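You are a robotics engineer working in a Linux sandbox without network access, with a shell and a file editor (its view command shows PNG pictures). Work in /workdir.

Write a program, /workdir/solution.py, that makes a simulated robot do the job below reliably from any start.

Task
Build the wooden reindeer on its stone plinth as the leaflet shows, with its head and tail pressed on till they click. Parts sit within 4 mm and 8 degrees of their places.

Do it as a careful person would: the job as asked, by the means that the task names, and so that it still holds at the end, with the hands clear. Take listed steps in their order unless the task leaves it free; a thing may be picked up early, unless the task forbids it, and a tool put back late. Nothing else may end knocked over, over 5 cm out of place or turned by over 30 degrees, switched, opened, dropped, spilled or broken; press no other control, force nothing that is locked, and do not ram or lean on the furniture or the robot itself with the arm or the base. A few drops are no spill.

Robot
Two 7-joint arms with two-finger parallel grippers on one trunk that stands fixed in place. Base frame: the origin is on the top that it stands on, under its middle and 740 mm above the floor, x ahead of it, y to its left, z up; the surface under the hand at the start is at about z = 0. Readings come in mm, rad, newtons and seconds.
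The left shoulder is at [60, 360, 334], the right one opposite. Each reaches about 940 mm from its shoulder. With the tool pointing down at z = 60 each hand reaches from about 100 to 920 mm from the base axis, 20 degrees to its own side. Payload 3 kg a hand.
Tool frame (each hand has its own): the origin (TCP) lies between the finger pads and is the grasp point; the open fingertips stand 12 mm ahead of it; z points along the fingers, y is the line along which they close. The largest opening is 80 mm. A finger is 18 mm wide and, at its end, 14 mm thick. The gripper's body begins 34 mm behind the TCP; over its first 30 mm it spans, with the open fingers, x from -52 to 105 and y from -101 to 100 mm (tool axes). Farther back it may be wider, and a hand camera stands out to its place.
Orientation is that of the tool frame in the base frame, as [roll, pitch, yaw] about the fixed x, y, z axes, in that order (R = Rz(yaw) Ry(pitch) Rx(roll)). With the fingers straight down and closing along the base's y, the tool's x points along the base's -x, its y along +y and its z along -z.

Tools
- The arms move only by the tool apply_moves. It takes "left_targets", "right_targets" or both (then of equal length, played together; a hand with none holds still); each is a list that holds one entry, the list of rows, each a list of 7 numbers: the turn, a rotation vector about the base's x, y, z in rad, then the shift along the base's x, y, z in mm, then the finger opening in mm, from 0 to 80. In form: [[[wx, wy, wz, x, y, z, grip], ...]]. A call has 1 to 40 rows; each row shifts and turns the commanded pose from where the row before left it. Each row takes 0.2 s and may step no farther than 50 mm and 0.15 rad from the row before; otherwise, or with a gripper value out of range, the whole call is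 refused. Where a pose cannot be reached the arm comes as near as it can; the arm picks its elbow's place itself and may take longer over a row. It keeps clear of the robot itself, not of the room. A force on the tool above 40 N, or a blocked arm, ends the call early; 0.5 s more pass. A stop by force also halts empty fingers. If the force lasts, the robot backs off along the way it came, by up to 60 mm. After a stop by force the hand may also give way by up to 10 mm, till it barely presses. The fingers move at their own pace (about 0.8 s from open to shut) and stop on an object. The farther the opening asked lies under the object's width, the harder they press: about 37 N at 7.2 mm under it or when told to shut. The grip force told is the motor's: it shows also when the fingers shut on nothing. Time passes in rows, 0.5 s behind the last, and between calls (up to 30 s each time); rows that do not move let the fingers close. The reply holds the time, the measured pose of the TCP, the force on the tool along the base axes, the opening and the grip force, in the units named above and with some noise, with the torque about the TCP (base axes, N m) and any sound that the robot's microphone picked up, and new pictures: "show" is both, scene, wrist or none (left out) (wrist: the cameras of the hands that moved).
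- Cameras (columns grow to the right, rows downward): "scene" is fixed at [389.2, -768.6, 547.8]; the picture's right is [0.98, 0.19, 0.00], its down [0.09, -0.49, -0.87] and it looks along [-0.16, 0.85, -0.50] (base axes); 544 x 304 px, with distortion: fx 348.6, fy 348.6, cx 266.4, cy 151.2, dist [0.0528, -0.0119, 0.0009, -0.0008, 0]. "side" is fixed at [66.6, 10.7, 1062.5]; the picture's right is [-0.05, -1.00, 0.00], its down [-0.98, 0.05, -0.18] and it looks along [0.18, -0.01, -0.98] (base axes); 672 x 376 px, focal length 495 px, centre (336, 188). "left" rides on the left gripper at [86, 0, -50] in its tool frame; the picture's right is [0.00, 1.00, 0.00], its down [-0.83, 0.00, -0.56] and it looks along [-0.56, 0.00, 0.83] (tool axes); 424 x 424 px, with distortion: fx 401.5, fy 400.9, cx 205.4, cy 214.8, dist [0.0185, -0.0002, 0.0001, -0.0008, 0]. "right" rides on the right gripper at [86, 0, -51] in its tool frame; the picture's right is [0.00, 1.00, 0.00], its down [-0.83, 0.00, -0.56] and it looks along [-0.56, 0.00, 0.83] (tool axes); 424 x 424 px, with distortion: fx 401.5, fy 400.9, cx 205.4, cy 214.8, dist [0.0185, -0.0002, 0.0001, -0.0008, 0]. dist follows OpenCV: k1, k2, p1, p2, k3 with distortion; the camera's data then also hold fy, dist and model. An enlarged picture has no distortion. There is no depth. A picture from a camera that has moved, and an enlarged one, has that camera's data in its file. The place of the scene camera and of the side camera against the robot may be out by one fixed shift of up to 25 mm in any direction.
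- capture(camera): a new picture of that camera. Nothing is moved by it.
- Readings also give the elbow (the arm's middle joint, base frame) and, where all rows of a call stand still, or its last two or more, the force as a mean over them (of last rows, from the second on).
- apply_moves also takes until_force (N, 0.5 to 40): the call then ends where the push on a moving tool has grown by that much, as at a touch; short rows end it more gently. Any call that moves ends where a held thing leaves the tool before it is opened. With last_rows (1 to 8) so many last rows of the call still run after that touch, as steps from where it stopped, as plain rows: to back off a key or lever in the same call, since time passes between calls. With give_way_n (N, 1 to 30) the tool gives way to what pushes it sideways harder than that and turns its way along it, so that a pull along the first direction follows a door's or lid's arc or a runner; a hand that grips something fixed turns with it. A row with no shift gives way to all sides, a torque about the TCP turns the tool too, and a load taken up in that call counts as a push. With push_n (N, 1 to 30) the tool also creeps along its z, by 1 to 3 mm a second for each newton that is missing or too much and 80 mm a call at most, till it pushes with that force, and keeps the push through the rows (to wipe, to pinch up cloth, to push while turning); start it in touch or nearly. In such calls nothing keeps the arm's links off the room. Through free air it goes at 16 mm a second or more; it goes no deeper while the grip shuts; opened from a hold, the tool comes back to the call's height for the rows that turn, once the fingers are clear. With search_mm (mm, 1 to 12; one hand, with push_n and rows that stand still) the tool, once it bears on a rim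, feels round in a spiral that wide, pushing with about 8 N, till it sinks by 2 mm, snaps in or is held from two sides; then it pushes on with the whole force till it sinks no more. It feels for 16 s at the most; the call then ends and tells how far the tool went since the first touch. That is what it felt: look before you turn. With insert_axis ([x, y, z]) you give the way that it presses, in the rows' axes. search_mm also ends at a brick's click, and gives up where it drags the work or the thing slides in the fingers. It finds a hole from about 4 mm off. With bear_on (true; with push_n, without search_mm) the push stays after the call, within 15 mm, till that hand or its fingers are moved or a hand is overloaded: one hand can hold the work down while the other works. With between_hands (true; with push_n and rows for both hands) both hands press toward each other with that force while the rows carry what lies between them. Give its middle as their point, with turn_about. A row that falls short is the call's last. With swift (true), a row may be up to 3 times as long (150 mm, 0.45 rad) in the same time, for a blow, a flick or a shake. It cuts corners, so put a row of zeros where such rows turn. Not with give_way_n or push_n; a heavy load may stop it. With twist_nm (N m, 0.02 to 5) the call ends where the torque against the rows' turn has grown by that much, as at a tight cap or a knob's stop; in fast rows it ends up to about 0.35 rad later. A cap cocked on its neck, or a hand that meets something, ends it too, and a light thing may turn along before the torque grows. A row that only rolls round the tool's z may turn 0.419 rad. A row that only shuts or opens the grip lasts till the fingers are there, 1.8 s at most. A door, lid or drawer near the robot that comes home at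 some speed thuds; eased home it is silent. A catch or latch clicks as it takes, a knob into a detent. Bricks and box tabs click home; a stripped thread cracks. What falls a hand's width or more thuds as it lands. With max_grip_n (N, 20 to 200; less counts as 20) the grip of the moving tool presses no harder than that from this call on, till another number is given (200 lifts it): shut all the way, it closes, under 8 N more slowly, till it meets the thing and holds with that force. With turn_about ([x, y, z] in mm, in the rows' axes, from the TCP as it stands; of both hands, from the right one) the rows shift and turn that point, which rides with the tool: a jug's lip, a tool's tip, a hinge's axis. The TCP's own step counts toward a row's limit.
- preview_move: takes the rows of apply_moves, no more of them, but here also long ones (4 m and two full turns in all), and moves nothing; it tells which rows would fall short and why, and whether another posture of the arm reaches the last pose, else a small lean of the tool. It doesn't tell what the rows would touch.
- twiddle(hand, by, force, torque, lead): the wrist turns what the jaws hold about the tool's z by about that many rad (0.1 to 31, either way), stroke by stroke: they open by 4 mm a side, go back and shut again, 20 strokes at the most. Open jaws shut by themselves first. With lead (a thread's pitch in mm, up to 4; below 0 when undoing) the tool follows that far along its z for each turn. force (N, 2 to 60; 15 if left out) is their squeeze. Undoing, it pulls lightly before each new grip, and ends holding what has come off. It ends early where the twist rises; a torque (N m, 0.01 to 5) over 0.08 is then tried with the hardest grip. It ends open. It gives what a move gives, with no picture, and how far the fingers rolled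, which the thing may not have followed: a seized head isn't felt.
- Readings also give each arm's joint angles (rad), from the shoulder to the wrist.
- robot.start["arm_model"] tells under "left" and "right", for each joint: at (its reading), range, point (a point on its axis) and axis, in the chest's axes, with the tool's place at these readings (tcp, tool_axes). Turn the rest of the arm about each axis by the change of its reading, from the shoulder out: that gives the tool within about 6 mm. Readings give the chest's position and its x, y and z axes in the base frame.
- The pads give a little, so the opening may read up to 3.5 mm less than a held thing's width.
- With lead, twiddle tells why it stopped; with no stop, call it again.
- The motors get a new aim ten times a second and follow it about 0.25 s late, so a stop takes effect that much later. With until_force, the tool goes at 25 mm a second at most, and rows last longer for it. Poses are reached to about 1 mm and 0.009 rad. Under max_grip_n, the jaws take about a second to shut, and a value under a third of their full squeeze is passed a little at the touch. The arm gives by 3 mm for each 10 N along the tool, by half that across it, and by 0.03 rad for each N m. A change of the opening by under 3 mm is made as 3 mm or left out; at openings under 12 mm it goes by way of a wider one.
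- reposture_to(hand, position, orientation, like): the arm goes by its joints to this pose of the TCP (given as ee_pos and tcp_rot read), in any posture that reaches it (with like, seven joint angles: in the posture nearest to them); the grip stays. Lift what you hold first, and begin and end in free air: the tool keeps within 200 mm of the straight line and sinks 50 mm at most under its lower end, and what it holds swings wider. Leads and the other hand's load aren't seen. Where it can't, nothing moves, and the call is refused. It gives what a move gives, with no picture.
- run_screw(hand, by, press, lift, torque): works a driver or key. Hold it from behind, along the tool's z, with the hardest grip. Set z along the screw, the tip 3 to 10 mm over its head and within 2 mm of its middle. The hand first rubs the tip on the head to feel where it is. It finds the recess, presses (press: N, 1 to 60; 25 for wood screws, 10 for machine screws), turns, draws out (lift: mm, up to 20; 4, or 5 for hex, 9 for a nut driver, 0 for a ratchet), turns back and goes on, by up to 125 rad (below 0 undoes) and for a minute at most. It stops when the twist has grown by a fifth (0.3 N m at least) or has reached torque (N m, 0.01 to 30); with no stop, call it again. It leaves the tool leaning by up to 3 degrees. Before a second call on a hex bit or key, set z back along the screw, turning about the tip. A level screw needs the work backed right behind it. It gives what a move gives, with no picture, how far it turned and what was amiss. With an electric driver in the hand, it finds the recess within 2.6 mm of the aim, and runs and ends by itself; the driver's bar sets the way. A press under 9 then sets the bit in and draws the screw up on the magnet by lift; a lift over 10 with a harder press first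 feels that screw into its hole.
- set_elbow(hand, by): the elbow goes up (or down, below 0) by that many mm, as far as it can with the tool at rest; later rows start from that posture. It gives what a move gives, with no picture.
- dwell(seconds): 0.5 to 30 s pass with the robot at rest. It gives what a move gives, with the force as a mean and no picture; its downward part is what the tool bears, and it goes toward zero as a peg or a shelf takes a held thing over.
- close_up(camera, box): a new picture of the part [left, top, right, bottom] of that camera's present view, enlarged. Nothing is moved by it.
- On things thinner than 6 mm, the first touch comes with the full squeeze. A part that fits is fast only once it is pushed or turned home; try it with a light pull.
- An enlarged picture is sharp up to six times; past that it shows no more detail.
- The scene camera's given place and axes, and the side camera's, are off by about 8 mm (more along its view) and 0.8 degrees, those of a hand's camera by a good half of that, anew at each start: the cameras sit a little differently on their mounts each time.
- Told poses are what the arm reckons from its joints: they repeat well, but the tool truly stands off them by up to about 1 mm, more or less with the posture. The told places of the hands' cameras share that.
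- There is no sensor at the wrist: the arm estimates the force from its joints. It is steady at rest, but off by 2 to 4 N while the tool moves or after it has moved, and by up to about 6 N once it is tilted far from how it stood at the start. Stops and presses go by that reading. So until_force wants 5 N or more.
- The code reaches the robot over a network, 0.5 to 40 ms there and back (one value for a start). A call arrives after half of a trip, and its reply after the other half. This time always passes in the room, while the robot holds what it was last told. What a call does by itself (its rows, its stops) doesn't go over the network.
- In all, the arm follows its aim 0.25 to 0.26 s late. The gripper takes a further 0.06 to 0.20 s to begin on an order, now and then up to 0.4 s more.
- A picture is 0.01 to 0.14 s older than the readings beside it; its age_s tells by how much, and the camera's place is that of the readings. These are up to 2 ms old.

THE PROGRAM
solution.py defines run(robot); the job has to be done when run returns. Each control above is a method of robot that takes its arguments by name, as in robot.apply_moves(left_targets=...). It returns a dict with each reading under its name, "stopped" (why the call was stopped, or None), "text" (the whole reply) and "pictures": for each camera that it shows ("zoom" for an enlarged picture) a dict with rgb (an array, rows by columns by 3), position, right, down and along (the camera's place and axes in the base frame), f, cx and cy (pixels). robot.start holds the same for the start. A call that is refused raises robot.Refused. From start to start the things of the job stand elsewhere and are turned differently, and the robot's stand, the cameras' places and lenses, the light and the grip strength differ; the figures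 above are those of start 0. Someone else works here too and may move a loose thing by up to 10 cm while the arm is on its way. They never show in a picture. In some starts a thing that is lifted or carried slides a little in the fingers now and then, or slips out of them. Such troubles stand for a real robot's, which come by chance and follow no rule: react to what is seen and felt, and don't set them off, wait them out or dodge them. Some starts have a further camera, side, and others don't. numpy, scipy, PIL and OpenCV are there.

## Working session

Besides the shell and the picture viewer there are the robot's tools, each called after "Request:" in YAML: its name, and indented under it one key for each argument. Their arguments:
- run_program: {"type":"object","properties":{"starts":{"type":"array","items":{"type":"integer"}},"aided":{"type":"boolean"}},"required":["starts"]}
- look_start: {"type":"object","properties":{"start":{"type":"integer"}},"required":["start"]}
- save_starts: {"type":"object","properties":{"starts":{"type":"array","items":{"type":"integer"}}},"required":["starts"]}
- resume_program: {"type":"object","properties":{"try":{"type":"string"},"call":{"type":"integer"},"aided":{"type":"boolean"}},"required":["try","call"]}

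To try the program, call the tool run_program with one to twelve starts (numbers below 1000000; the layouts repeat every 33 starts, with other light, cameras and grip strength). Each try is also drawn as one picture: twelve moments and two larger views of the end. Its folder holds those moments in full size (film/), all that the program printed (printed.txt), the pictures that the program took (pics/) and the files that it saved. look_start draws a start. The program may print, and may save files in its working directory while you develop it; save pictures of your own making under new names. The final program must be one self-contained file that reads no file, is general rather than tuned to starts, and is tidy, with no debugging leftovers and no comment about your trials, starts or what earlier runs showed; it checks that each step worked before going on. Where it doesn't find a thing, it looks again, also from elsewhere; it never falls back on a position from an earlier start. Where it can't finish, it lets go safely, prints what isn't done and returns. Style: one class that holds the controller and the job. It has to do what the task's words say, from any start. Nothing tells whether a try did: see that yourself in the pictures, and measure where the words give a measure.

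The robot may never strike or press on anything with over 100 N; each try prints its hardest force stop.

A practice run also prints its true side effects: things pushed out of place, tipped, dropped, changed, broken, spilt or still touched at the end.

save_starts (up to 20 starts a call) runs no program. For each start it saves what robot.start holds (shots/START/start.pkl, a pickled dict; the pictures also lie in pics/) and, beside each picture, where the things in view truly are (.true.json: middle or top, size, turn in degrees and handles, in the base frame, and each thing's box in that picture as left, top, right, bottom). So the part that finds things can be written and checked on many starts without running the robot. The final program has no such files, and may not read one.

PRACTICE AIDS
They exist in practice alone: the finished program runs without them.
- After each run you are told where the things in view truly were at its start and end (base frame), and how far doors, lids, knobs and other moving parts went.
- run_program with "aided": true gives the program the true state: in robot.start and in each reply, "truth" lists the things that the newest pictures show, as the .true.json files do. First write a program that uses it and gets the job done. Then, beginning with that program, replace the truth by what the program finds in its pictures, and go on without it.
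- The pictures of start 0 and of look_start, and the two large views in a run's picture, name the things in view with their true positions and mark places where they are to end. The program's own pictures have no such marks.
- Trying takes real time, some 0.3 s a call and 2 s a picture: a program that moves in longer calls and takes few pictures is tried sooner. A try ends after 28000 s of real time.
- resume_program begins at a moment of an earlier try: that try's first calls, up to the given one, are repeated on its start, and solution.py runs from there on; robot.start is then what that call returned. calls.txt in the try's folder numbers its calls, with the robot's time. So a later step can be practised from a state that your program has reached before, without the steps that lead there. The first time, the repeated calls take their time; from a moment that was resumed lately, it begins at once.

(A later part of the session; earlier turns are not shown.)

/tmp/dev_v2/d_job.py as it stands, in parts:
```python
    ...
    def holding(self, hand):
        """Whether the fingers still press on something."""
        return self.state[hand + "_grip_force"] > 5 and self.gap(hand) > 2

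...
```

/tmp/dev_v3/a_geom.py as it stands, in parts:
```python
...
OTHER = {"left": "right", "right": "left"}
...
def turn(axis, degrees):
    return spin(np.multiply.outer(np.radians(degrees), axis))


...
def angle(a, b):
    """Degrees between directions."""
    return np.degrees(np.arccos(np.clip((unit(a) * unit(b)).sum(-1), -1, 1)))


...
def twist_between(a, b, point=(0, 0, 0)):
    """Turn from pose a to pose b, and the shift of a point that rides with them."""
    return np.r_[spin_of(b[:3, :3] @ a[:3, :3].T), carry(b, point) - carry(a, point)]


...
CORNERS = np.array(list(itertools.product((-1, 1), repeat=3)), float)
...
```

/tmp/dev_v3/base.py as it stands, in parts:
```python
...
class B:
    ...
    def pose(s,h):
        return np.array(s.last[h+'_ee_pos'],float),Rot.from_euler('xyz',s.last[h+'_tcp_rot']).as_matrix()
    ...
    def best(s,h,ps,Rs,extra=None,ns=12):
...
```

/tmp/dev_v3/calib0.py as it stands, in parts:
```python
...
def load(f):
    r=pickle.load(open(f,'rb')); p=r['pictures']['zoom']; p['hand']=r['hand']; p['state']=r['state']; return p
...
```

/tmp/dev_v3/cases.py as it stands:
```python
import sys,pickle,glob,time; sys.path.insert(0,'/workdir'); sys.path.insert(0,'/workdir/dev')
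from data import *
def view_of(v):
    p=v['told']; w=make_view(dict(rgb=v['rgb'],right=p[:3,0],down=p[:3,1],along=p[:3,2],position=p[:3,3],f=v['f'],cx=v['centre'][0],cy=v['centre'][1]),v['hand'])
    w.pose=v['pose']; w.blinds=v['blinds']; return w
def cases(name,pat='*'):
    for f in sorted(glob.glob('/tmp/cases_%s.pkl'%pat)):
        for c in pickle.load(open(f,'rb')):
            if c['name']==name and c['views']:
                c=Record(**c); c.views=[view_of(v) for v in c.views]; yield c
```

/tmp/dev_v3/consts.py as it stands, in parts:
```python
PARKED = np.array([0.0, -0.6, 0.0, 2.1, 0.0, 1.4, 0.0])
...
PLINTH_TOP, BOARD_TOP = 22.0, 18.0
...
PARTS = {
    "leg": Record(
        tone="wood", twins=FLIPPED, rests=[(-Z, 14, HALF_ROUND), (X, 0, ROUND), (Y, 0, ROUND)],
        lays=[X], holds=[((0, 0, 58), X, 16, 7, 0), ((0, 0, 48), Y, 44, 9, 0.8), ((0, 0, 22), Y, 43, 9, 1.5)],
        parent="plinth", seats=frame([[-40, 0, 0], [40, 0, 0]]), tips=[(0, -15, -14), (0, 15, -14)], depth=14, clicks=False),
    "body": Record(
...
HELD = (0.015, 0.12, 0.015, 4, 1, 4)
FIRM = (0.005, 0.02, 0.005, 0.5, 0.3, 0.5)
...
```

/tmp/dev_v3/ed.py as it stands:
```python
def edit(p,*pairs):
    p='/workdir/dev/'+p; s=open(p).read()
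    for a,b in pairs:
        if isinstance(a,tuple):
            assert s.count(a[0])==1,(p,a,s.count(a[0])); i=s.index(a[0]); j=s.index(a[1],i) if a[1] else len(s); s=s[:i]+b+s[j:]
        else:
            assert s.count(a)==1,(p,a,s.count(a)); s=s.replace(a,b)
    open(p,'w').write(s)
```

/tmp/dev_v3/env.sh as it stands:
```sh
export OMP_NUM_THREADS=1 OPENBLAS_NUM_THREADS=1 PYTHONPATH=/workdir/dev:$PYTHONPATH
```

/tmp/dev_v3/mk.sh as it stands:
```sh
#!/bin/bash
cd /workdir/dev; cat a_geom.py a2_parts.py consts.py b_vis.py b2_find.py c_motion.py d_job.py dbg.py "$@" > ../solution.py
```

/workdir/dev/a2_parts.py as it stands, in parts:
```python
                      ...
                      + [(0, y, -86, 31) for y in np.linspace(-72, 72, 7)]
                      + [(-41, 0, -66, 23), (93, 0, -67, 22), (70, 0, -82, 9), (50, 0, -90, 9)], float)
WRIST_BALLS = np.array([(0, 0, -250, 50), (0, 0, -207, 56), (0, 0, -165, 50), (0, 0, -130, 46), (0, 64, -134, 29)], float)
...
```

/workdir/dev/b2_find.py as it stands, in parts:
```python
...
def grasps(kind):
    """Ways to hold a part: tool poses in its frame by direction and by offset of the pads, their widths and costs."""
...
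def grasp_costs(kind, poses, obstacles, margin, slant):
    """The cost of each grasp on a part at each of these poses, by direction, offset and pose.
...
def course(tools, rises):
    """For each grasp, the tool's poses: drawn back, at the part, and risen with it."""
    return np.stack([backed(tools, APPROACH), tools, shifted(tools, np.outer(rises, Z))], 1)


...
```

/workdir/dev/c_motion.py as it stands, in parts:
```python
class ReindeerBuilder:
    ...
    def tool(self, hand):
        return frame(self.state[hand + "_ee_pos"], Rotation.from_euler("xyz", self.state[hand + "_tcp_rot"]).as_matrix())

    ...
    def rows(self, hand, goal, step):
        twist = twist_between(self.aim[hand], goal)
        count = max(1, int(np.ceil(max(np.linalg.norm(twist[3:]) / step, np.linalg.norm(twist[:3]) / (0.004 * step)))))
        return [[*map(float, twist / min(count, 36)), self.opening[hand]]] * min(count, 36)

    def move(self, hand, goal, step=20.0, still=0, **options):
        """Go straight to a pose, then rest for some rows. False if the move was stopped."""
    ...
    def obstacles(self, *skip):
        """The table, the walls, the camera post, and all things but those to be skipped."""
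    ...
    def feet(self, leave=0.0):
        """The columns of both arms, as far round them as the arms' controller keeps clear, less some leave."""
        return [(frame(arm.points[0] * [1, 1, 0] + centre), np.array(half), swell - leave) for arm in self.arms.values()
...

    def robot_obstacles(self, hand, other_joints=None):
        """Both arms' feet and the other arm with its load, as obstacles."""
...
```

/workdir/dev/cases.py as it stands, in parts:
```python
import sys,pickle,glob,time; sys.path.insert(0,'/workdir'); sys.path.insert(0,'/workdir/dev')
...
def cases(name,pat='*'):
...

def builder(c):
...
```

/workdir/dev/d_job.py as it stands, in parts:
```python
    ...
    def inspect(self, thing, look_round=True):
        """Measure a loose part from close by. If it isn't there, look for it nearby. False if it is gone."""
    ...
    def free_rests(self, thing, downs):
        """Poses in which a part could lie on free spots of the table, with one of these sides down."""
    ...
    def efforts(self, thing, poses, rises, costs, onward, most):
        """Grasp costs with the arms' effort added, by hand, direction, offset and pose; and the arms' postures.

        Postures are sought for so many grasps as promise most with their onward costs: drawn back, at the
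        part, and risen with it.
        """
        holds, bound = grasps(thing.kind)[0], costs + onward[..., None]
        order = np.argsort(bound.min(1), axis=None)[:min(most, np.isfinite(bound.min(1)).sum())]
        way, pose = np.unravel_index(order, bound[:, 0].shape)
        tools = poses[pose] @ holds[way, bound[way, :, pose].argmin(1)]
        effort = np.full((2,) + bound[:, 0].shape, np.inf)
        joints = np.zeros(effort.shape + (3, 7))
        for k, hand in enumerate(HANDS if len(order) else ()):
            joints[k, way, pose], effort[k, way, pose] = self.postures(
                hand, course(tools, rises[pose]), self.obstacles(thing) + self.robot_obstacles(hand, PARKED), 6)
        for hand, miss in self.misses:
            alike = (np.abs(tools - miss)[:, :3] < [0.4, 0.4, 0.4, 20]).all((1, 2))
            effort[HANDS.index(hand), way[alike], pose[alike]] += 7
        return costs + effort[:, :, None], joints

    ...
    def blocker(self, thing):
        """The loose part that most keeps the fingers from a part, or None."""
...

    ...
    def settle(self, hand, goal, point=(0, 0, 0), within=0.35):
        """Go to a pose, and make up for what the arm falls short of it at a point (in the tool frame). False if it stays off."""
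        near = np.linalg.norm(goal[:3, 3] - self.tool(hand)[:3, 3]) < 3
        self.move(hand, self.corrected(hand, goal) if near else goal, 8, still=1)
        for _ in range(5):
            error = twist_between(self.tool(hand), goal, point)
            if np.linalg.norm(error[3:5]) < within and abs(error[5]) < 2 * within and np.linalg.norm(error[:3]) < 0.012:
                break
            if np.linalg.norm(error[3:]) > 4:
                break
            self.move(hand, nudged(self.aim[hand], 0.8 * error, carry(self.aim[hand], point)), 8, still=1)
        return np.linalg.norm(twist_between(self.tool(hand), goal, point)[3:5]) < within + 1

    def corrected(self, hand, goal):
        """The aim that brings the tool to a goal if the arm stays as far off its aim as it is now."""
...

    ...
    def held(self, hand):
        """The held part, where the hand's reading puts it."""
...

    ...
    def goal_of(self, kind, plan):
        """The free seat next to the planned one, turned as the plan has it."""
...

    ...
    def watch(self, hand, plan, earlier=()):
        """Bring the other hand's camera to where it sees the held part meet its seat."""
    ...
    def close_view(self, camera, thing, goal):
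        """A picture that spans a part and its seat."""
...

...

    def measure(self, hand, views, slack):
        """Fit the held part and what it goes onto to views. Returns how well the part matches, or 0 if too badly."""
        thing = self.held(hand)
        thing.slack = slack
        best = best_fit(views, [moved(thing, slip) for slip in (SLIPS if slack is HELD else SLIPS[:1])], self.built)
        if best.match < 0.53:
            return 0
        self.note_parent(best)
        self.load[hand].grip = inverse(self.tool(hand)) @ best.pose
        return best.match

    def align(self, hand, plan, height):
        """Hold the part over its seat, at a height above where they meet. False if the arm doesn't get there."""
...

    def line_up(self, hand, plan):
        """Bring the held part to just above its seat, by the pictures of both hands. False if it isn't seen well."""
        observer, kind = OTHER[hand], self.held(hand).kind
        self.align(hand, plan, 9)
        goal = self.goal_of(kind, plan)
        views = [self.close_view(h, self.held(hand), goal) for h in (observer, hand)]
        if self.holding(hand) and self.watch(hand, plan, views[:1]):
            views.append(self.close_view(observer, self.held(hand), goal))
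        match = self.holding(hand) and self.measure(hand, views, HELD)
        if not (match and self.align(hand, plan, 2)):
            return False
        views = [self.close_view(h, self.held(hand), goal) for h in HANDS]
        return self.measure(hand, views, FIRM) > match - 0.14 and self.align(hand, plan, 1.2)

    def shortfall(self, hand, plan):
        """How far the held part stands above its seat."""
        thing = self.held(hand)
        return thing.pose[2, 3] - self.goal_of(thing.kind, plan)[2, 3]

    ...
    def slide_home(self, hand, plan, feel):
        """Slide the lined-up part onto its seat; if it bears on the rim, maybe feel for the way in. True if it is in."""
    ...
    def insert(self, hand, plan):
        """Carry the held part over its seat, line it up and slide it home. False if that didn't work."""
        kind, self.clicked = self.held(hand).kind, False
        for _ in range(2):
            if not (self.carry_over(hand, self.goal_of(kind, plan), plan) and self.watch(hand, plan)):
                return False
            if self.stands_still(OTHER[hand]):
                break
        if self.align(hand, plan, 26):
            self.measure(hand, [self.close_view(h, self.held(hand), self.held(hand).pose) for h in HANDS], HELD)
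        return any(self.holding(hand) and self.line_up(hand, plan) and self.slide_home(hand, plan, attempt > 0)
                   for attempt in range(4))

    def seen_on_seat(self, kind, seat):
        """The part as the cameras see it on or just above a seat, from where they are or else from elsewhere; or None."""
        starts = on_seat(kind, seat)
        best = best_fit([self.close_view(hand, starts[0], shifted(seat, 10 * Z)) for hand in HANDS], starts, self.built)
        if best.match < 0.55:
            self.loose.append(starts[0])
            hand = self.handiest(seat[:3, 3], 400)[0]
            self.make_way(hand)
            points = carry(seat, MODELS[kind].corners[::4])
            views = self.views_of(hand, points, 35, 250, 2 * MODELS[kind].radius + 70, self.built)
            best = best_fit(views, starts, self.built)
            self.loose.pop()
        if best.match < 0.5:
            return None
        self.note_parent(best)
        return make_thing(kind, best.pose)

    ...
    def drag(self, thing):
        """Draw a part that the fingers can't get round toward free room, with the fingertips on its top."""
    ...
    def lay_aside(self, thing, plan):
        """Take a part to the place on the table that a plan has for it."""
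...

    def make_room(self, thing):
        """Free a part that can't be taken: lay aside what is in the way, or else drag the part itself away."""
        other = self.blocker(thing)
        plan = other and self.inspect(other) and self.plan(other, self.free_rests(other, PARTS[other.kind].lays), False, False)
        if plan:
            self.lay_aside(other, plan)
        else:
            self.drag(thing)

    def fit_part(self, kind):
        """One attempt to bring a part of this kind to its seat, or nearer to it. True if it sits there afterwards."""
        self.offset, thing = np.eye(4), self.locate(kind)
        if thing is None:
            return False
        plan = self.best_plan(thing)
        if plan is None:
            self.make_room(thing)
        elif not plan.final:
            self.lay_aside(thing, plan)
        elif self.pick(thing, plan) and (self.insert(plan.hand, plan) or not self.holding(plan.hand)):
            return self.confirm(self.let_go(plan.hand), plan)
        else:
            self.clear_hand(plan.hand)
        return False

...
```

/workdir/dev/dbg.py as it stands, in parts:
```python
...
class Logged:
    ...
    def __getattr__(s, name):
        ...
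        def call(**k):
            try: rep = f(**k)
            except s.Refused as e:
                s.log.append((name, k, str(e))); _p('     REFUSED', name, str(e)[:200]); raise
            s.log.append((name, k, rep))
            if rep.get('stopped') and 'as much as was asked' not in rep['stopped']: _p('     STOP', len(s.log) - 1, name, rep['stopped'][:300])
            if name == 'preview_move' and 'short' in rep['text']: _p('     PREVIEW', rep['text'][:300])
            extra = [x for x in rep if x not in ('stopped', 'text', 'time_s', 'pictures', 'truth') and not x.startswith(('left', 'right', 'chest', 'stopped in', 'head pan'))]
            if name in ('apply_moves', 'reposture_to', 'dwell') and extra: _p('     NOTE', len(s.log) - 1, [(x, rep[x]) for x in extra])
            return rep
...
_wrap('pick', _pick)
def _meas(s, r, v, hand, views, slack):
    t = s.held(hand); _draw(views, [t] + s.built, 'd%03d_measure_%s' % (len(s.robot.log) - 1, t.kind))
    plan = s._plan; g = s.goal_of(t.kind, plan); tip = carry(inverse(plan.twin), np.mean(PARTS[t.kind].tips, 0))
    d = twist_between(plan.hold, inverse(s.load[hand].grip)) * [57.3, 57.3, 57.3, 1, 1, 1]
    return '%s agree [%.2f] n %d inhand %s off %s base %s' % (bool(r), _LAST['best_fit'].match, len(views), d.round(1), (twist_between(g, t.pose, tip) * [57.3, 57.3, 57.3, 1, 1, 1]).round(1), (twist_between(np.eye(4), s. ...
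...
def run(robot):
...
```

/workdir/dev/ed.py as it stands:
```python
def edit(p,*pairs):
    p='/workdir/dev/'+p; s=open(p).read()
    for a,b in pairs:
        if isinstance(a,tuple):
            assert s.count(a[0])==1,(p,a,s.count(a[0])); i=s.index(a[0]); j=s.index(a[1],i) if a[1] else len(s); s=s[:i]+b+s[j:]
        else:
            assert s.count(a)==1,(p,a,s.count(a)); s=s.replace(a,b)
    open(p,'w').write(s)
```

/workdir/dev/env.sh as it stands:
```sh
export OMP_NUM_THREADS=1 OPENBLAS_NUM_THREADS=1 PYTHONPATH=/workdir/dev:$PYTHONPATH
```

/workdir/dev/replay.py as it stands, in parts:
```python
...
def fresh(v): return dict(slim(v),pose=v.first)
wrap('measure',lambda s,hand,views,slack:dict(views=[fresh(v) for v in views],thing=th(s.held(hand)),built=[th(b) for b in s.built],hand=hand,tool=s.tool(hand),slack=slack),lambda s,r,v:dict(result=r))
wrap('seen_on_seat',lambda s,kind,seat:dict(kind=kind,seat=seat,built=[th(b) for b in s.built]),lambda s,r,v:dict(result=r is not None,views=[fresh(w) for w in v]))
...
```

View /tmp/m.png

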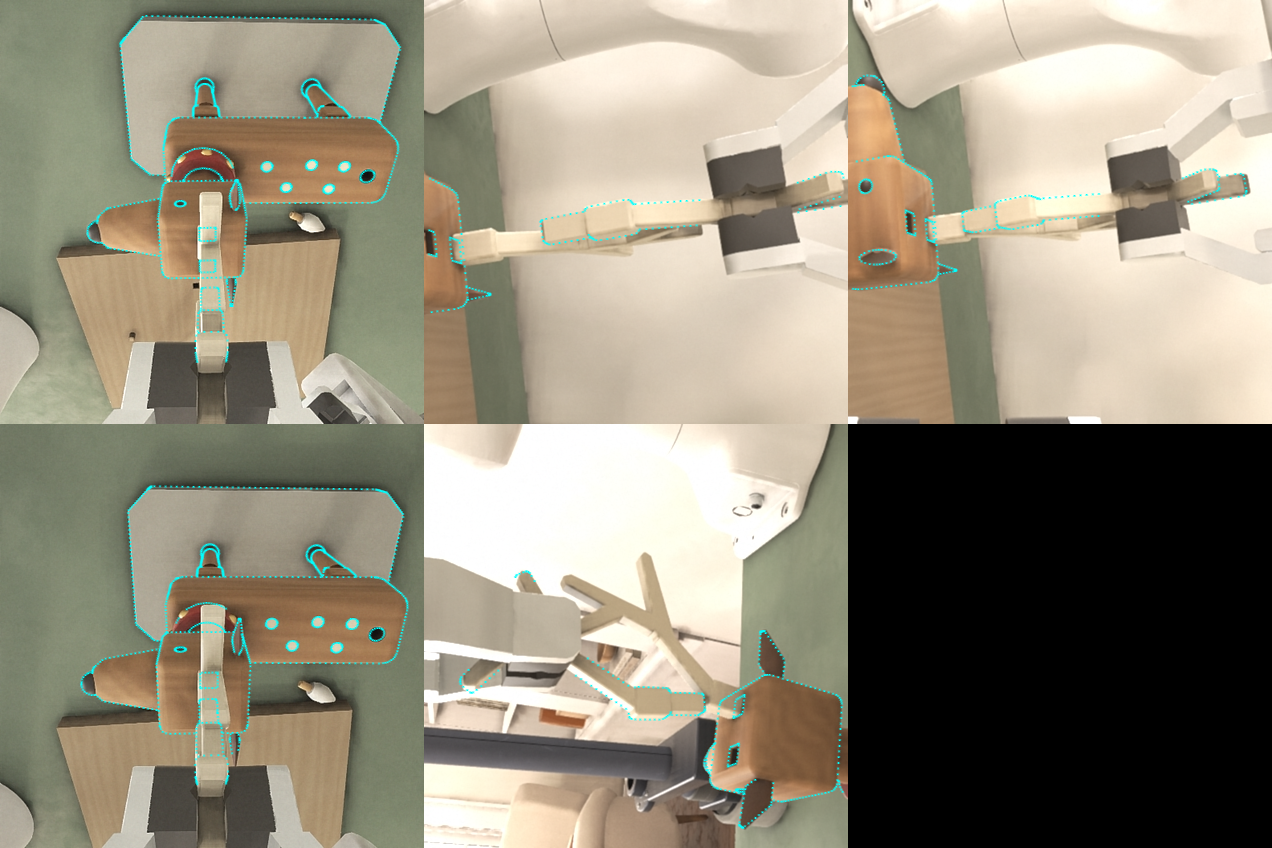

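```bash
cd /workdir; . dev/env.sh; python3 - <<'E'
from ed import edit
edit('d_job.py',
('''    def measure(self, hand, views, slack):
        """Fit the held part and what it goes onto to views. Returns how well the part matches, or 0 if too badly."""''',
'''    def measure(self, hand, views, slack, least):
        """Fit the held part and what it goes onto to views. Returns how well the part matches, or 0 if less than asked."""'''),
("        if best.match < 0.53:\n            return 0\n","        if best.match < least:\n            return 0\n"),
(('''    def line_up(self, hand, plan):''','''    def shortfall'''),'''    def both_views(self, hand, plan):
        """Pictures of the held part and its seat: the other hand's, and the holding hand's."""
        thing = self.held(hand)
        return [self.close_view(camera, thing, self.goal_of(thing.kind, plan)) for camera in (OTHER[hand], hand)]

    def line_up(self, hand, plan, least):
        """Bring the held part to just above its seat, by the pictures of both hands. False if it isn't seen well."""
        if not self.align(hand, plan, 26):
            return False
        views = self.both_views(hand, plan)
        if self.measure(hand, views, HELD, least):
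            self.align(hand, plan, 9)
            views = self.both_views(hand, plan)
        if self.holding(hand) and self.watch(hand, plan, views[:1]):
            views.append(self.close_view(OTHER[hand], self.held(hand), self.goal_of(self.held(hand).kind, plan)))
        match = self.holding(hand) and self.measure(hand, views, HELD, least)
        return bool(match and self.align(hand, plan, 2) and self.measure(hand, self.both_views(hand, plan), FIRM, match - 0.14)
                    and self.align(hand, plan, 1.2))

'''),
(('''        if self.align(hand, plan, 26):
            self.measure''','''    def seen_on_seat'''),'''        return any(self.holding(hand) and self.line_up(hand, plan, 0.54 - 0.03 * attempt)
                   and self.slide_home(hand, plan, attempt > 0) for attempt in range(4))

'''),
('''        near = np.linalg.norm(goal[:3, 3] - self.tool(hand)[:3, 3]) < 3
        self.move(hand, self.corrected(hand, goal) if near else goal, 8, still=1)
        for _ in range(5):
''','''        shift = goal[:3, 3] - self.tool(hand)[:3, 3]
        if np.linalg.norm(shift) < 3:
            self.move(hand, self.corrected(hand, goal), 8, still=1)
        elif not self.move(hand, goal, 8, still=1, until_force=10 if shift[2] < 0 else 30):
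            return False
        for _ in range(7):
'''))
edit('dbg.py',("def _meas(s, r, v, hand, views, slack):","def _meas(s, r, v, hand, views, slack, least):"))
edit('replay.py',("lambda s,hand,views,slack:dict(","lambda s,hand,views,slack,*a:dict("))
E
./dev/mk.sh; grep -nE "align|settle" runs/015_start1*/trace.txt | sed 's/  */ /g' | cut -c10-120; cat > /tmp/t6.py <<'E'
import pickle,numpy as np,sys
np.set_printoptions(suppress=True,precision=2,linewidth=200)
log=pickle.load(open('/workdir/runs/%s/log.pkl'%sys.argv[1],'rb'))
for i in range(int(sys.argv[2]),int(sys.argv[3])):
    n,k,r=log[i]
    if n=='apply_moves':
        h='left' if 'left_targets' in k else 'right'; rows=np.array(k[h+'_targets'][0])
        print(i,h,len(rows),rows[:,:6].sum(0)*[57.3,57.3,57.3,1,1,1],{a:b for a,b in k.items() if 'targets' not in a},r[h+'_ee_pos'],r[h+'_tcp_rot'],r[h+'_contact_force'],r['stopped'])
    else: print(i,n)
E
```

```text
start101/trace.txt:40:107 align: h 1.2 off [ 0.1 -0. -0.2 -0.2 -0.2 15.8] 
start101/trace.txt:56:174 align: h 1.2 off [-0.5 -0.1 -0. -0.6 -1.3 15.9] 
start101/trace.txt:60:186 align: h 1.2 off [-0.2 0.2 0.3 -0.2 -0. 15.1] 
start101/trace.txt:71:234 align: h 1.2 off [ 0.1 0.2 0.3 0.2 -0.2 15. ] 
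start101/trace.txt:82:279 align: h 1.2 off [-0.1 0.1 -0.2 -0.1 -0.2 15.1] 
start101/trace.txt:96:331 align: h 1.2 off [-0. -0.1 -0.1 0. -0.2 44.1] 
start102/trace.txt:17:90 align: h 1.2 off [ 0.1 -0.3 -0. -0.1 0.1 15. ] 
start102/trace.txt:29:146 align: h 1.2 off [-0.4 0. 0.3 0.7 -0.4 15.2] 
start102/trace.txt:56:233 align: h 1.2 off [ 0. 0.3 -0. -0.2 -0.1 15.5] 
start102/trace.txt:66:279 align: h 1.2 off [-0.1 -0. -0.1 0.1 -0.1 15.2] 
start102/trace.txt:77:325 align: h 1.2 off [ 0.2 -0.1 0.2 -0.2 -0.2 43.8] 
start102/trace.txt:88:379 align: h 1.2 off [-0.2 0.1 -0.1 -0.3 -1. 12.6] 
start102/trace.txt:101:436 align: h 1.2 off [ 0.2 0.1 -0. -0.2 -0.1 13. ] 
start102/trace.txt:112:481 align: h 1.2 off [ 0.4 0.1 0.1 0.1 -0. 13.5] 
start102/trace.txt:138:559 align: h 1.2 off [-0.1 0.2 0.5 -0.1 0.4 13.3] 
start114/trace.txt:17:84 align: h 1.2 off [ 0. 0.2 -0.2 0.2 0.1 15.1] 
start114/trace.txt:31:135 align: h 1.2 off [-0. -0. -0.2 -0.8 0.1 15.2] 
start114/trace.txt:42:188 align: h 1.2 off [ 0. 0. -0.1 -0.3 0. 15.6] 
start114/trace.txt:47:202 align: h 1.2 off [-0. 0.1 0.4 0. -0.2 15.1] 
start114/trace.txt:58:249 align: h 1.2 off [-0.3 0.1 -0.2 -0.2 -0.1 15.2] 
start114/trace.txt:68:288 align: h 1.2 off [-0.1 -0.2 -0.1 0. 0. 15. ] 
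start114/trace.txt:78:334 align: h 1.2 off [ 0.3 0. 0.4 -0.2 0.1 15.1] 
start114/trace.txt:90:393 align: h 1.2 off [-0.3 0.3 -0.1 -0.8 0.1 44.5] 
start114/trace.txt:105:447 align: h 1.2 off [-0.4 0. -0. 0.1 0.2 12.1] 
start114/trace.txt:118:503 align: h 1.2 off [-0. -0.1 -0.2 -0.4 -0.2 13. ] 
start114/trace.txt:138:548 align: h 1.2 off [ 0.3 -0.4 -0.2 0.3 -0.1 12.7] 
start114/trace.txt:150:595 align: h 1.2 off [-0.4 -0.1 -0.1 0.2 -0. 13.8] 
```

```bash
cd /workdir; . dev/env.sh; for a in "015_start101 160 176" "015_start102 366 381" "015_start114 122 137"; do python3 /tmp/t6.py $a | sed 's/  */ /g'; echo; done
```

```text
160 close_up
161 close_up
162 reposture_to
163 reposture_to
164 close_up
165 right 2 [ 0.32 0.28 -0.08 0.75 -0.32 -6.89] {} [395.7, 2.5, 99.1] [3.137, 0.009, -0.642] [-1.2, 0.8, -0.6] None
166 right 2 [-0.12 -0.1 0.08 0.4 0.4 -0.02] {} [396.2, 3.1, 99.4] [3.137, 0.007, -0.642] [-1.6, 0.7, -0.3] None
167 close_up
168 close_up
169 right 2 [-0.01 -0.04 0.1 0.31 -0.06 -0.98] {} [396.4, 3.3, 98.3] [3.137, 0.007, -0.642] [-1.5, 0.6, -0.1] None
170 right 2 [-0.01 -0.03 0.08 0.08 -0.21 0.1 ] {} [396.4, 3.3, 98.3] [3.137, 0.007, -0.642] [-1.6, 0.6, -0.2] None
171 right 2 [-0.01 -0.03 0.08 0.08 -0.21 0.1 ] {} [397.5, 2.5, 98.6] [3.136, 0.007, -0.632] [-1.1, -0.2, 0.5] None
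172 right 2 [ 0.03 -0.06 -0.38 -0.79 0.43 -0.14] {} [396.5, 2.7, 98.3] [3.142, 0.002, -0.642] [-0.7, -0.3, -0.4] None
173 right 2 [-0.05 0.29 0.08 0. 0.27 0.1 ] {} [396.7, 4.1, 98.2] [3.137, 0.009, -0.642] [-1.1, -0.6, -0.8] None
174 right 2 [-0.06 -0.1 0.08 -0.16 -0.85 0.18] {} [395.8, 2.4, 99.1] [3.131, 0.0, -0.641] [-0.7, 0.1, -1.3] None
175 right 2 [ 0.3 0.07 -0.12 0.38 0.27 7.83] {} [396.2, 2.9, 106.4] [3.136, 0.007, -0.642] [-1.4, -0.2, -1.8] None

366 left 2 [-0.06 0.48 -0.09 0.05 0.15 -6.53] {} [325.6, -70.7, 195.6] [-3.136, -0.513, 1.539] [-1.2, 0.7, -0.8] None
367 left 2 [-0.02 0.06 -0.03 -0.15 0.27 -0.24] {} [325.4, -69.6, 195.4] [-3.136, -0.511, 1.539] [-1.8, 0.3, -1.1] None
368 left 2 [ 0.07 0.06 -0.03 0.01 -0.61 -0.08] {} [326.0, -70.7, 195.1] [-3.136, -0.513, 1.539] [-1.7, 0.0, -0.6] None
369 left 2 [-0.02 0.06 -0.03 -0.47 0.27 0.16] {} [324.6, -70.1, 195.2] [-3.136, -0.511, 1.539] [-1.5, -0.4, -0.8] None
370 left 2 [ 0.07 0.06 -0.03 0.65 -0.21 0.08] {} [325.1, -71.0, 195.1] [-3.136, -0.513, 1.539] [-1.8, -0.3, -0.8] None
371 left 2 [-0.02 0.06 -0.03 0.25 0.51 0.16] {} [325.9, -70.6, 195.1] [-3.136, -0.511, 1.539] [-2.1, -0.1, -1.1] None
372 close_up
373 close_up
374 left 2 [ 0.8 -0.06 0.05 -0.94 -0.22 -0.44] {} [325.0, -70.5, 194.6] [-3.129, -0.526, 1.536] [-1.0, 0.0, -0.4] None
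375 left 2 [-0.06 -0.31 0.01 -0.03 -0.25 0.05] {} [325.1, -70.5, 194.7] [-3.129, -0.526, 1.536] [-0.9, 0.0, -0.4] None
376 left 2 [-0.06 -0.31 0.01 -0.11 -0.25 -0.03] {} [325.0, -70.5, 194.5] [-3.138, -0.529, 1.541] [-0.1, 0.8, -0.2] None
377 left 2 [-0.18 0.05 -0.01 -0.03 -0.25 0.13] {} [325.0, -70.5, 194.6] [-3.138, -0.529, 1.541] [-0.1, 0.7, -0.3] None
378 left 2 [-0.18 0.05 -0.01 -0.03 -0.25 0.05] {} [325.2, -71.2, 194.6] [3.14, -0.52, 1.543] [-0.3, 1.6, 0.5] None
379 left 2 [ 0.23 0.25 0.02 -0.19 0.31 0.05] {} [324.7, -71.7, 195.1] [-3.135, -0.522, 1.538] [-1.0, 1.8, -1.2] None
380 left 16 [ 0. 0. 0. 0. 0. -16.] {'until_force': 7} [324.8, -71.3, 188.3] [-3.133, -0.524, 1.537] [-2.1, 0.9, 0.3] stopped in row 10 (left hand): the force on the tool changed by as much as was asked; the commanded pose now lies on the row's line, as far along as the tool got

122 right 2 [-0.11 0.05 -0.06 0.01 -0.18 -6.52] {} [423.8, -97.2, 101.3] [-3.138, 0.004, -1.812] [0.0, -0.7, 2.0] None
123 right 2 [-0.08 -0.06 0.12 0.19 0.61 -0.32] {} [423.7, -96.0, 100.9] [-3.138, 0.004, -1.812] [-0.4, -0.9, 2.1] None
124 right 2 [-0.08 -0.06 0.12 0.27 -0.35 0. ] {} [424.7, -96.0, 100.9] [-3.138, 0.003, -1.803] [-1.0, -1.0, 1.3] None
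125 right 2 [-0.03 -0.07 -0.29 -0.53 -0.35 0. ] {} [423.8, -96.0, 100.9] [-3.136, 0.003, -1.812] [0.6, -0.4, 1.0] None
126 right 2 [-0.01 0.01 0.12 0.19 -0.35 0. ] {} [423.6, -97.1, 100.9] [-3.136, 0.003, -1.812] [1.3, 0.1, 1.3] None
127 right 2 [-0.01 0.01 0.12 0.35 0.53 0. ] {} [424.7, -95.8, 100.5] [-3.138, 0.003, -1.812] [0.9, -0.5, 1.4] None
128 close_up
129 close_up
130 right 2 [ 0.11 0.02 0.22 -0.41 -0.5 -0.72] {} [423.8, -96.7, 100.5] [-3.138, 0.003, -1.803] [0.7, 0.8, 0.5] None
131 right 2 [ 0.08 0.02 -0.24 0.39 0.32 -0.58] {} [423.9, -96.8, 99.3] [-3.138, 0.003, -1.803] [-0.1, 0.1, 0.4] None
132 right 2 [ 0.08 0.02 -0.24 0.31 0.4 0.38] {} [424.7, -96.2, 99.9] [-3.138, 0.003, -1.812] [-0.3, -0.4, 1.0] None
133 right 2 [ 0.08 0.02 0.17 -0.33 -0.08 -0.1 ] {} [424.7, -96.2, 99.9] [-3.138, 0.003, -1.812] [-0.2, -0.5, 0.8] None
134 right 2 [ 0.08 0.02 0.17 -0.33 -0.08 -0.1 ] {} [424.7, -96.3, 99.8] [-3.138, 0.004, -1.803] [0.0, -0.7, 0.7] None
135 right 2 [ 0.04 0.03 -0.24 -0.33 -0. -0.02] {} [423.4, -96.1, 99.8] [-3.138, 0.004, -1.812] [0.5, -0.4, 0.9] None
136 right 19 [ 0. 0. 0. 0. 0. -19.] {'until_force': 7} [424.0, -96.0, 85.1] [-3.138, 0.004, -1.812] [1.0, -0.7, 1.7] stopped in row 18 (right hand): the force on the tool changed by as much as was asked; the commanded pose now lies on the row's line, as far along as the tool got
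```

```bash
cd /workdir; . dev/env.sh; python3 - <<'E'
from ed import edit
edit('d_job.py',('''        for _ in range(7):
            error = twist_between(self.tool(hand), goal, point)
            if np.linalg.norm(error[3:5]) < within and abs(error[5]) < 2 * within and np.linalg.norm(error[:3]) < 0.012:
                break
''','''        for leave in within + 0.06 * np.arange(9):
            error = twist_between(self.tool(hand), goal, point)
            if np.linalg.norm(error[3:5]) < leave and abs(error[5]) < 2 * leave and np.linalg.norm(error[:3]) < 0.014:
                break
'''))
E
./dev/mk.sh; sed -n '2,12p;100,200p' runs/015_start101/trace.txt | sed 's/  */ /g' | cut -c1-170 | head -70; grep -E "best_plan|pick" runs/013_start68/trace.txt | sed 's/  */ /g' | cut -c1-260 | sed -n 7,18p
```

```text
42 survey: [370.9 -29.1 22. ] yaw 53.4 tilt 0.2
 body [321. 306. 59.] tilt 0 sc 0.78
 leg [261. 188. 54.] tilt 1 sc 0.64
 head [ 200. -317. 29.] tilt 1 sc 0.74
 antler [ 301. -295. 42.] tilt 3 sc 0.64
 antler [ 304. -235. 41.] tilt 3 sc 0.69
 collar [ 141. -233. 17.] tilt 49 sc 0.75
 leg [133. 165. 10.] tilt 89 sc 0.79
 tail [ 340. -489. 6.] tilt 89 sc 0.84 (22s)
48 inspect: True left leg mid [133.8 164. 9.7] [113.2 192.3 9. ] yaw -59.2 tilt 88.7 agree [0.79] 
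48 best_plan: DETOUR right cost 7.3 w 44 hold [-7.8 -0. 45. ] slant 1 0 goal [ 570. -373. 8.] yaw -90.0 tilt 90.0 q [ 1.07 0.57 0.3 2.25 -0.47 0.4 -0.44] [-0.04 0.53 -0.0
 (34s)
337 route: LOW left FAILED 
337 travel: FAILED left [ 0. -0.6 0. 2.1 0. 1.4 0. ] (3s)
337 park: FAILED left (3s)
344 inspect: True right head mid [ 199.7 -314.9 32.7] [ 200.6 -298.4 16.6] yaw -92.8 tilt 0.5 agree [0.78] (5s)
344 best_plan: None (21s)
344 blocker: antler 
352 inspect: True right antler mid [ 299.7 -294.6 43.8] [ 280.6 -293.8 18.1] yaw -92.6 tilt 2.8 agree [0.62] 
357 lower: True [34. 6. 1.2] F [0.5 0.5 0.5] gap 0.0 off 
357 touch: left [ 210.2 -300.2 65. ] yaw 60.2 tilt 160.0 
 STOP 359 apply_moves stopped in row 16 (left hand): the force on the tool passed its limit at 40 N (the readings are from after the stop); the commanded pose is now the 
 NOTE 359 [('stops so far', '1, the hardest at 40 N')]
 NOTE 360 [('stops so far', '1, the hardest at 40 N')]
360 drag: DRAG 
360 fit_part: head FALSE (29s)
 NOTE 361 [('stops so far', '1, the hardest at 40 N')]
 NOTE 362 [('stops so far', '1, the hardest at 40 N')]
 NOTE 363 [('stops so far', '1, the hardest at 40 N')]
 NOTE 365 [('stops so far', '1, the hardest at 40 N')]
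 NOTE 366 [('stops so far', '1, the hardest at 40 N')]
367 inspect: True right head mid [ 199.6 -316.4 33.6] [ 199.9 -300.1 17.2] yaw -90.9 tilt 0.6 agree [0.76] 
367 best_plan: None (20s)
367 blocker: antler 
 NOTE 368 [('stops so far', '1, the hardest at 40 N')]
 NOTE 369 [('stops so far', '1, the hardest at 40 N')]
 NOTE 370 [('stops so far', '1, the hardest at 40 N')]
 NOTE 372 [('stops so far', '1, the hardest at 40 N')]
373 inspect: True right antler mid [ 300.5 -293.5 44.3] [ 281.3 -292.9 18.6] yaw -92.4 tilt 3.0 agree [0.63] 
 NOTE 374 [('stops so far', '1, the hardest at 40 N')]
 NOTE 375 [('stops so far', '1, the hardest at 40 N')]
 NOTE 376 [('stops so far', '1, the hardest at 40 N')]
 NOTE 377 [('stops so far', '1, the hardest at 40 N')]
 NOTE 378 [('stops so far', '1, the hardest at 40 N')]
378 lower: True [34. 6. 1.2] F [0.2 1. 0.8] gap 0.0 off 
378 touch: left [ 211.7 -303.9 65.1] yaw 60.0 tilt 160.0 
 NOTE 379 [('stops so far', '1, the hardest at 40 N')]
 NOTE 380 [('stops so far', '1, the hardest at 40 N')]
 NOTE 381 [('stops so far', '1, the hardest at 40 N')]
381 drag: DRAG 
381 fit_part: head FALSE (23s)
 NOTE 382 [('stops so far', '1, the hardest at 40 N')]
 NOTE 383 [('stops so far', '1, the hardest at 40 N')]
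 NOTE 384 [('stops so far', '1, the hardest at 40 N')]
 NOTE 386 [('stops so far', '1, the hardest at 40 N')]
 NOTE 387 [('stops so far', '1, the hardest at 40 N')]
 NOTE 388 [('stops so far', '1, the hardest at 40 N')]
389 inspect: True right head mid [ 199.6 -315.9 33.2] [ 199.7 -299.5 16.8] yaw -89.8 tilt 0.5 agree [0.75] 
389 best_plan: None (21s)
389 blocker: antler 
 NOTE 390 [('stops so far', '1, the hardest at 40 N')]
 NOTE 392 [('stops so far', '1, the hardest at 40 N')]
393 inspect: True right antler mid [ 300.3 -293.7 43. ] [ 281. -292.9 17.3] yaw -93.0 tilt 3.1 agree [0.58] 
 NOTE 394 [('stops so far', '1, the hardest at 40 N')]
 NOTE 395 [('stops so far', '1, the hardest at 40 N')]
 NOTE 396 [('stops so far', '1, the hardest at 40 N')]
 NOTE 397 [('stops so far', '1, the hardest at 40 N')]
 NOTE 398 [('stops so far', '1, the hardest at 40 N')]
398 lower: True [34. 6. 1.2] F [1.1 0. 0.5] gap 0.0 off 
398 touch: left [ 209.3 -301.4 64.9] yaw 60.1 tilt 160.0 
161 best_plan: right cost 0.8 w 42 hold [-3. 0. 25.] slant 0 0 goal [370.9 -29.6 92.3] yaw -126.3 tilt 0.0 q [ 0.88 0.95 0.4 1.46 -0.44 0.82 -1.41] [ 0.72 0.15 0.09 2.55 -0.03 0.45 -0.1 ] 
173 pick: True gap 42.0 force [ 0.2 0.1 -1.8] shift [ 1.28 -1.47 0.48] agree [0.74] 
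208 best_plan: left cost 5.2 w 36 hold [ 6.7 0. -7.3] slant 16 60 goal [345.3 -62.8 138.8] yaw -21.2 tilt 179.6 q [1.08 0.67 0.32 2.13 0.07 0.19 1.37] [ 0.87 0.75 -0.08 1.53 0.42 1.85 0.31] (10s)
215 pick: False gap 47.9 force [-0.3 1.9 1.7] shift [-0.96 0.42 1.1 ] agree [0.79] 
222 best_plan: left cost 5.2 w 36 hold [-6.7 0. 7.3] slant 16 60 goal [345.3 -62.8 138.8] yaw 143.8 tilt 0.4 q [ 1.08 0.67 0.32 2.13 0.07 0.19 -1.77] [ 0.61 0.84 0.36 1.42 0.05 1.91 -2.78] (9s)
229 pick: False gap 47.9 force [-0.2 -0.4 2.5] shift [-1.69 -0.08 -0.61] agree [0.7] 
235 best_plan: DETOUR left cost 8.3 w 36 hold [-7.8 0. 6. ] slant 42 0 goal [190. 12. 17.3] yaw 45.0 tilt 90.0 q [0.81 0.78 0.51 1.97 0.73 0.59 0.61] [ 1.03 0.34 0.09 2.74 -0.41 0.07 -0.83] (25s)
250 pick: True gap 33.7 force [-0.4 -0.8 0.5] shift [-0.53 -0.19 0.74] agree [0.83] 
261 best_plan: right cost 3.6 w 36 hold [ 4.6 0. -8.8] slant 45 45 goal [345.3 -62.8 138.8] yaw -21.2 tilt 179.6 q [ 1.13 0.6 -0. 2.13 0.26 1.18 0.15] [ 0.51 0.2 0.05 2.37 0.64 1.19 -2.65] (10s)
275 pick: True gap 33.9 force [-0.4 0.3 -3.4] shift [-0.74 -0.32 -0.05] agree [0.74] 
329 best_plan: left cost 3.5 w 69 hold [16.5 1.5 19.9] slant 30 30 goal [346.2 -64.2 163.6] yaw -126.5 tilt 0.1 q [ 0.81 1.07 0.6 1.4 -0.05 0.98 1.18] [0.77 0.39 0.2 1.9 0.09 1.35 0.29] 
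335 pick: False gap 79.7 force [ 0.5 -0.3 -0.3] shift [-0.19 0.05 0.83] agree [0.75] 
```

```bash
cd /workdir; rm -f /tmp/m.png; ls runs/015_start101/*inspect_head* | head -3; python3 -c "
import cv2,glob
f=sorted(glob.glob('/workdir/runs/015_start101/*inspect_head*'))[0]
cv2.imwrite('/tmp/m.png',cv2.imread(f))"
```

```text
runs/015_start101/d344_inspect_head.jpg
runs/015_start101/d367_inspect_head.jpg
runs/015_start101/d389_inspect_head.jpg
```

View /tmp/m.png

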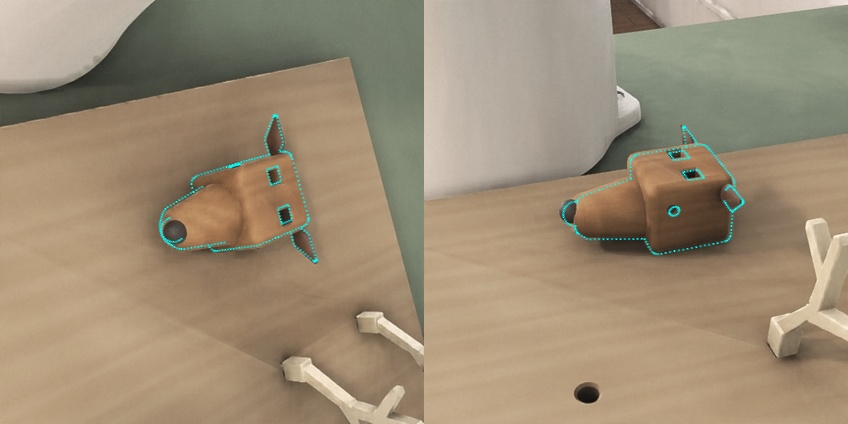

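```bash
cd /workdir; . dev/env.sh; grep -E "best_plan|pick|PREV" runs/013_start68/trace.txt | sed 's/  */ /g' | cut -c1-260 | sed -n 18,24p; cat > /tmp/t7.py <<'E'
from cases import *
cs=[c for c in cases('best_plan','015*')]
pickle.dump([Record(run=c.run,call=c.call,index=c.index,world=c.world,result=c.result) for c in cs],open('/tmp/plans.pkl','wb'))
c=[c for c in cs if c.run.endswith('101') and c.call==344][0]
b=builder(c); t=b.loose[c.index]
holds,widths,own=grasps('head')
for name,skip in (('all',[]),('no first',[o for o in b.loose if o.kind=='antler'][:1]),('no second',[o for o in b.loose if o.kind=='antler'][1:]),('none',[o for o in b.loose if o.kind=='antler'])):
  for leave in (0,7,14,25):
    for margin in (3.5,):
        g=grasp_costs('head',t.pose[None],b.obstacles(t,*skip)+b.feet(leave),margin,60)[...,0]+own
        ways=np.flatnonzero(np.isfinite(g.min(1)))
        print(name,leave,[(widths[w],(t.pose@holds[w,0])[:3,2].round(1).tolist(),(t.pose@holds[w,0])[:3,0].round(1).tolist(),round(g[w].min(),1)) for w in ways[np.argsort(g[ways].min(1))][:3]],len(ways))
E
python3 /tmp/t7.py | sed 's/np.float64//g'
```

```text
275 pick: True gap 33.9 force [-0.4 0.3 -3.4] shift [-0.74 -0.32 -0.05] agree [0.74] 
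329 best_plan: left cost 3.5 w 69 hold [16.5 1.5 19.9] slant 30 30 goal [346.2 -64.2 163.6] yaw -126.5 tilt 0.1 q [ 0.81 1.07 0.6 1.4 -0.05 0.98 1.18] [0.77 0.39 0.2 1.9 0.09 1.35 0.29] 
 PREVIEW left hand would fall short: row 2, 3, 4 (row 2: the arm would meet the robot's body; short by 6.0 mm and 0.0 rad; another posture of the arm reaches the last pose)
335 pick: False gap 79.7 force [ 0.5 -0.3 -0.3] shift [-0.19 0.05 0.83] agree [0.75] 
341 best_plan: left cost 3.7 w 69 hold [16.5 1.5 19.9] slant 30 30 goal [346.2 -64.2 163.6] yaw -126.5 tilt 0.1 q [ 0.85 1.05 0.55 1.4 0.01 0.98 -2. ] [ 0.55 0.42 0.44 1.9 0. 1.35 -2.78] 
353 pick: True gap 67.8 force [-1.3 1.1 -0.2] shift [0.96 0.54 0.92] agree [0.75] 
431 best_plan: left cost 1.1 w 6.0 hold [ 0. 16.2 41.9] slant 12 15 goal [341.2 -56.8 195.5] yaw 53.5 tilt 0.5 q [ 1.12 0.67 0.09 1.88 -0.48 0.55 -1.6 ] [0.78 0.07 0.18 2.2 0.08 1.11 0.28] 
all 0 [] 0
all 7 [] 0
all 14 [] 0
all 25 [(np.int64(69), [0.0, 0.0, -1.0], [1.0, -0.0, 0.0], (1.8)), (np.int64(69), [-0.5, 0.0, -0.9], [-0.9, 0.0, 0.5], (2.7))] 2
no first 0 [(np.int64(69), [-0.5, 0.0, -0.9], [0.9, -0.0, -0.5], (2.0)), (np.int64(69), [-0.7, 0.0, -0.7], [-0.7, 0.0, 0.7], (3.4))] 2
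no first 7 [(np.int64(69), [-0.3, 0.0, -1.0], [1.0, -0.0, -0.3], (1.9)), (np.int64(69), [-0.5, 0.0, -0.9], [0.9, -0.0, -0.5], (2.0)), (np.int64(69), [-0.7, 0.0, -0.7], [-0.7, 0.0, 0.7], (3.4))] 3
no first 14 [(np.int64(69), [-0.3, 0.0, -1.0], [1.0, -0.0, -0.3], (1.6)), (np.int64(69), [-0.5, 0.0, -0.9], [0.9, -0.0, -0.5], (2.0)), (np.int64(69), [-0.7, 0.0, -0.7], [-0.7, 0.0, 0.7], (3.4))] 3
no first 25 [(np.int64(69), [-0.3, 0.0, -1.0], [1.0, -0.0, -0.3], (1.6)), (np.int64(69), [0.0, 0.0, -1.0], [1.0, -0.0, 0.0], (1.8)), (np.int64(69), [-0.5, 0.0, -0.9], [0.9, -0.0, -0.5], (2.0))] 5
no second 0 [] 0
no second 7 [] 0
no second 14 [] 0
no second 25 [(np.int64(69), [0.0, 0.0, -1.0], [1.0, -0.0, 0.0], (1.8)), (np.int64(69), [-0.5, 0.0, -0.9], [-0.9, 0.0, 0.5], (2.7))] 2
none 0 [(np.int64(69), [-0.5, 0.0, -0.9], [0.9, -0.0, -0.5], (2.0)), (np.int64(69), [-0.7, 0.0, -0.7], [-0.7, 0.0, 0.7], (2.7))] 2
none 7 [(np.int64(69), [-0.3, 0.0, -1.0], [1.0, -0.0, -0.3], (1.9)), (np.int64(69), [-0.5, 0.0, -0.9], [0.9, -0.0, -0.5], (2.0)), (np.int64(69), [-0.7, 0.0, -0.7], [-0.7, 0.0, 0.7], (2.5))] 3
none 14 [(np.int64(69), [-0.3, 0.0, -1.0], [1.0, -0.0, -0.3], (1.6)), (np.int64(69), [-0.5, 0.0, -0.9], [0.9, -0.0, -0.5], (2.0)), (np.int64(69), [-0.7, 0.0, -0.7], [-0.7, 0.0, 0.7], (2.5))] 3
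none 25 [(np.int64(69), [-0.3, 0.0, -1.0], [1.0, -0.0, -0.3], (1.6)), (np.int64(69), [0.0, 0.0, -1.0], [1.0, -0.0, 0.0], (1.8)), (np.int64(69), [-0.5, 0.0, -0.9], [0.9, -0.0, -0.5], (2.0))] 5
```

```bash
cd /workdir; . dev/env.sh; python3 - <<'E'
from ed import edit
edit('a_geom.py',("""                      + [(-41, 0, -66, 23), (93, 0, -67, 22), (70, 0, -82, 9), (50, 0, -90, 9)], float)""",
"""                      + [(*([93, 0, -67] + turn(Y, -34) @ corner * 6.5), 8.5) for corner in CORNERS]
                      + [(-41, 0, -66, 23), (70, 0, -82, 9), (50, 0, -90, 9)], float)"""))
edit('d_job.py',
('''                hand, course(tools, rises[pose]), self.obstacles(thing) + self.robot_obstacles(hand, PARKED), 6)''',
'''                hand, course(tools, rises[pose]), self.obstacles(thing) + self.robot_obstacles(hand, PARKED),
                seeds=int(np.clip(3000 / len(order), 6, 40)))'''),
(('''    def make_room(self, thing):''','''    def fit_part'''),'''    def make_room(self, thing):
        """Free a part that can't be taken: lay aside what is in the way, or else drag the part away unless it is pegged."""
        other = self.blocker(thing)
        for downs in (PARTS[other.kind].lays, [-other.pose[2, :3]]) if other and self.inspect(other) else ():
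            plan = self.plan(other, self.free_rests(other, downs), False, False)
            if plan:
                return self.lay_aside(other, plan)
        if angle(thing.pose[:3, 2], Z) > 10 or thing.pose[2, 3] < BOARD_TOP / 2:
            self.drag(thing)

'''))
edit('dbg.py',("'stopped in', 'head pan'","'stopped in', 'head pan', 'stops so'"))
E
./dev/mk.sh; python3 /tmp/t7.py | sed 's/np.float64//g' | head -2; (python3 dev/plantest.py $(seq 0 2 32) > /tmp/p1.txt 2>&1 &); (python3 dev/plantest.py $(seq 1 2 32) > /tmp/p2.txt 2>&1 &); sleep 500; cat /tmp/p1.txt /tmp/p2.txt | sort -n
```

```text
all 0 [] 0
all 7 [] 0
0  ta:L4.7(33,60) 26s
1  co:R6.7(15,0)->[ 590. -480.] co:R3.6(45,45) 58s
2  le:R7.3(1,0)->[ 570. -371.] le:R4.2(45,45) co:L5.1(37,15) he:NONE ta:R4.1(33,60) 48s
3  le:R7.9(14,75)TIGHT he:L5.4(30,30) ta:NONE 43s
4  le:R7.4(14,15)->[ 570. -191.] le:R3.9(45,45) co:L5.5(18,60) he:L4.4(0,0) 26s
5  le:R8.4(16,15)->[ 570. -441.] le:R4.3(45,45) ta:R4.3(48,45) 24s
6  le:L6.2(30,30) 19s
7  ta:R6.1(12,15)->[210. 122.] ta:L3.6(45,45) 30s
8  ta:L5.3(18,75) 19s
9  ta:L9.0(15,15)->[250.  46.] ta:R3.8(45,45) 23s
10  le:L5.7(44,45) 23s
11  le:R11.6(31,30)->[ 590. -131.] le:R4.8(45,45) 18s
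12  le:R7.7(16,15)->[570. -91.] le:R4.3(45,45) 21s
13  co:L6.5(30,60) 18s
14  le:R7.3(1,0)->[185. 139.] le:L3.8(45,45) he:R4.2(15,15) 19s
15  le:R9.0(29,30)->[215. 114.]TIGHT le:R3.9(45,45) 33s
16  ta:L5.9(18,75) 17s
17  le:R8.0(14,15)->[ 570. -561.] le:R3.9(45,45) ta:R6.6(18,75) 23s
18  le:R10.7(16,15)->[270. -35.] le:R5.7(30,60) co:NONE 56s
19  le:L4.7(30,30) 19s
20  co:R4.7(15,15) 22s
21  le:R5.8(14,75) 22s
22  20s
23  le:R8.6(14,15)->[ 590. -521.] le:R4.1(45,45) 28s
24  le:R5.0(44,45) ta:R4.2(33,60) 18s
25  he:R8.3(30,30) 30s
26  21s
27  23s
28  21s
29  le:R11.5(31,30)->[485. -41.] le:R6.5(0,0)->[165. 139.] le:L4.2(45,45) co:L4.9(30,30) he:L4.1(0,0) 29s
30  co:L4.9(21,45) ta:R5.5(48,45) 16s
31  le:R7.0(29,60) co:R5.5(18,60) ta:L6.8(3,90) 22s
32  le:R7.5(16,15)->[ 570. -515.] le:R4.3(45,45) 26sTraceback (most recent call last):
  File "<stdin>", line 2, in <module>
  File "/workdir/dev/ed.py", line 7, in edit
    assert s.count(a)==1,(p,a,s.count(a)); s=s.replace(a,b)
           ^^^^^^^^^^^^^
AssertionError: ('/workdir/dev/a_geom.py', '                      + [(-41, 0, -66, 23), (93, 0, -67, 22), (70, 0, -82, 9), (50, 0, -90, 9)], float)', 0)
```

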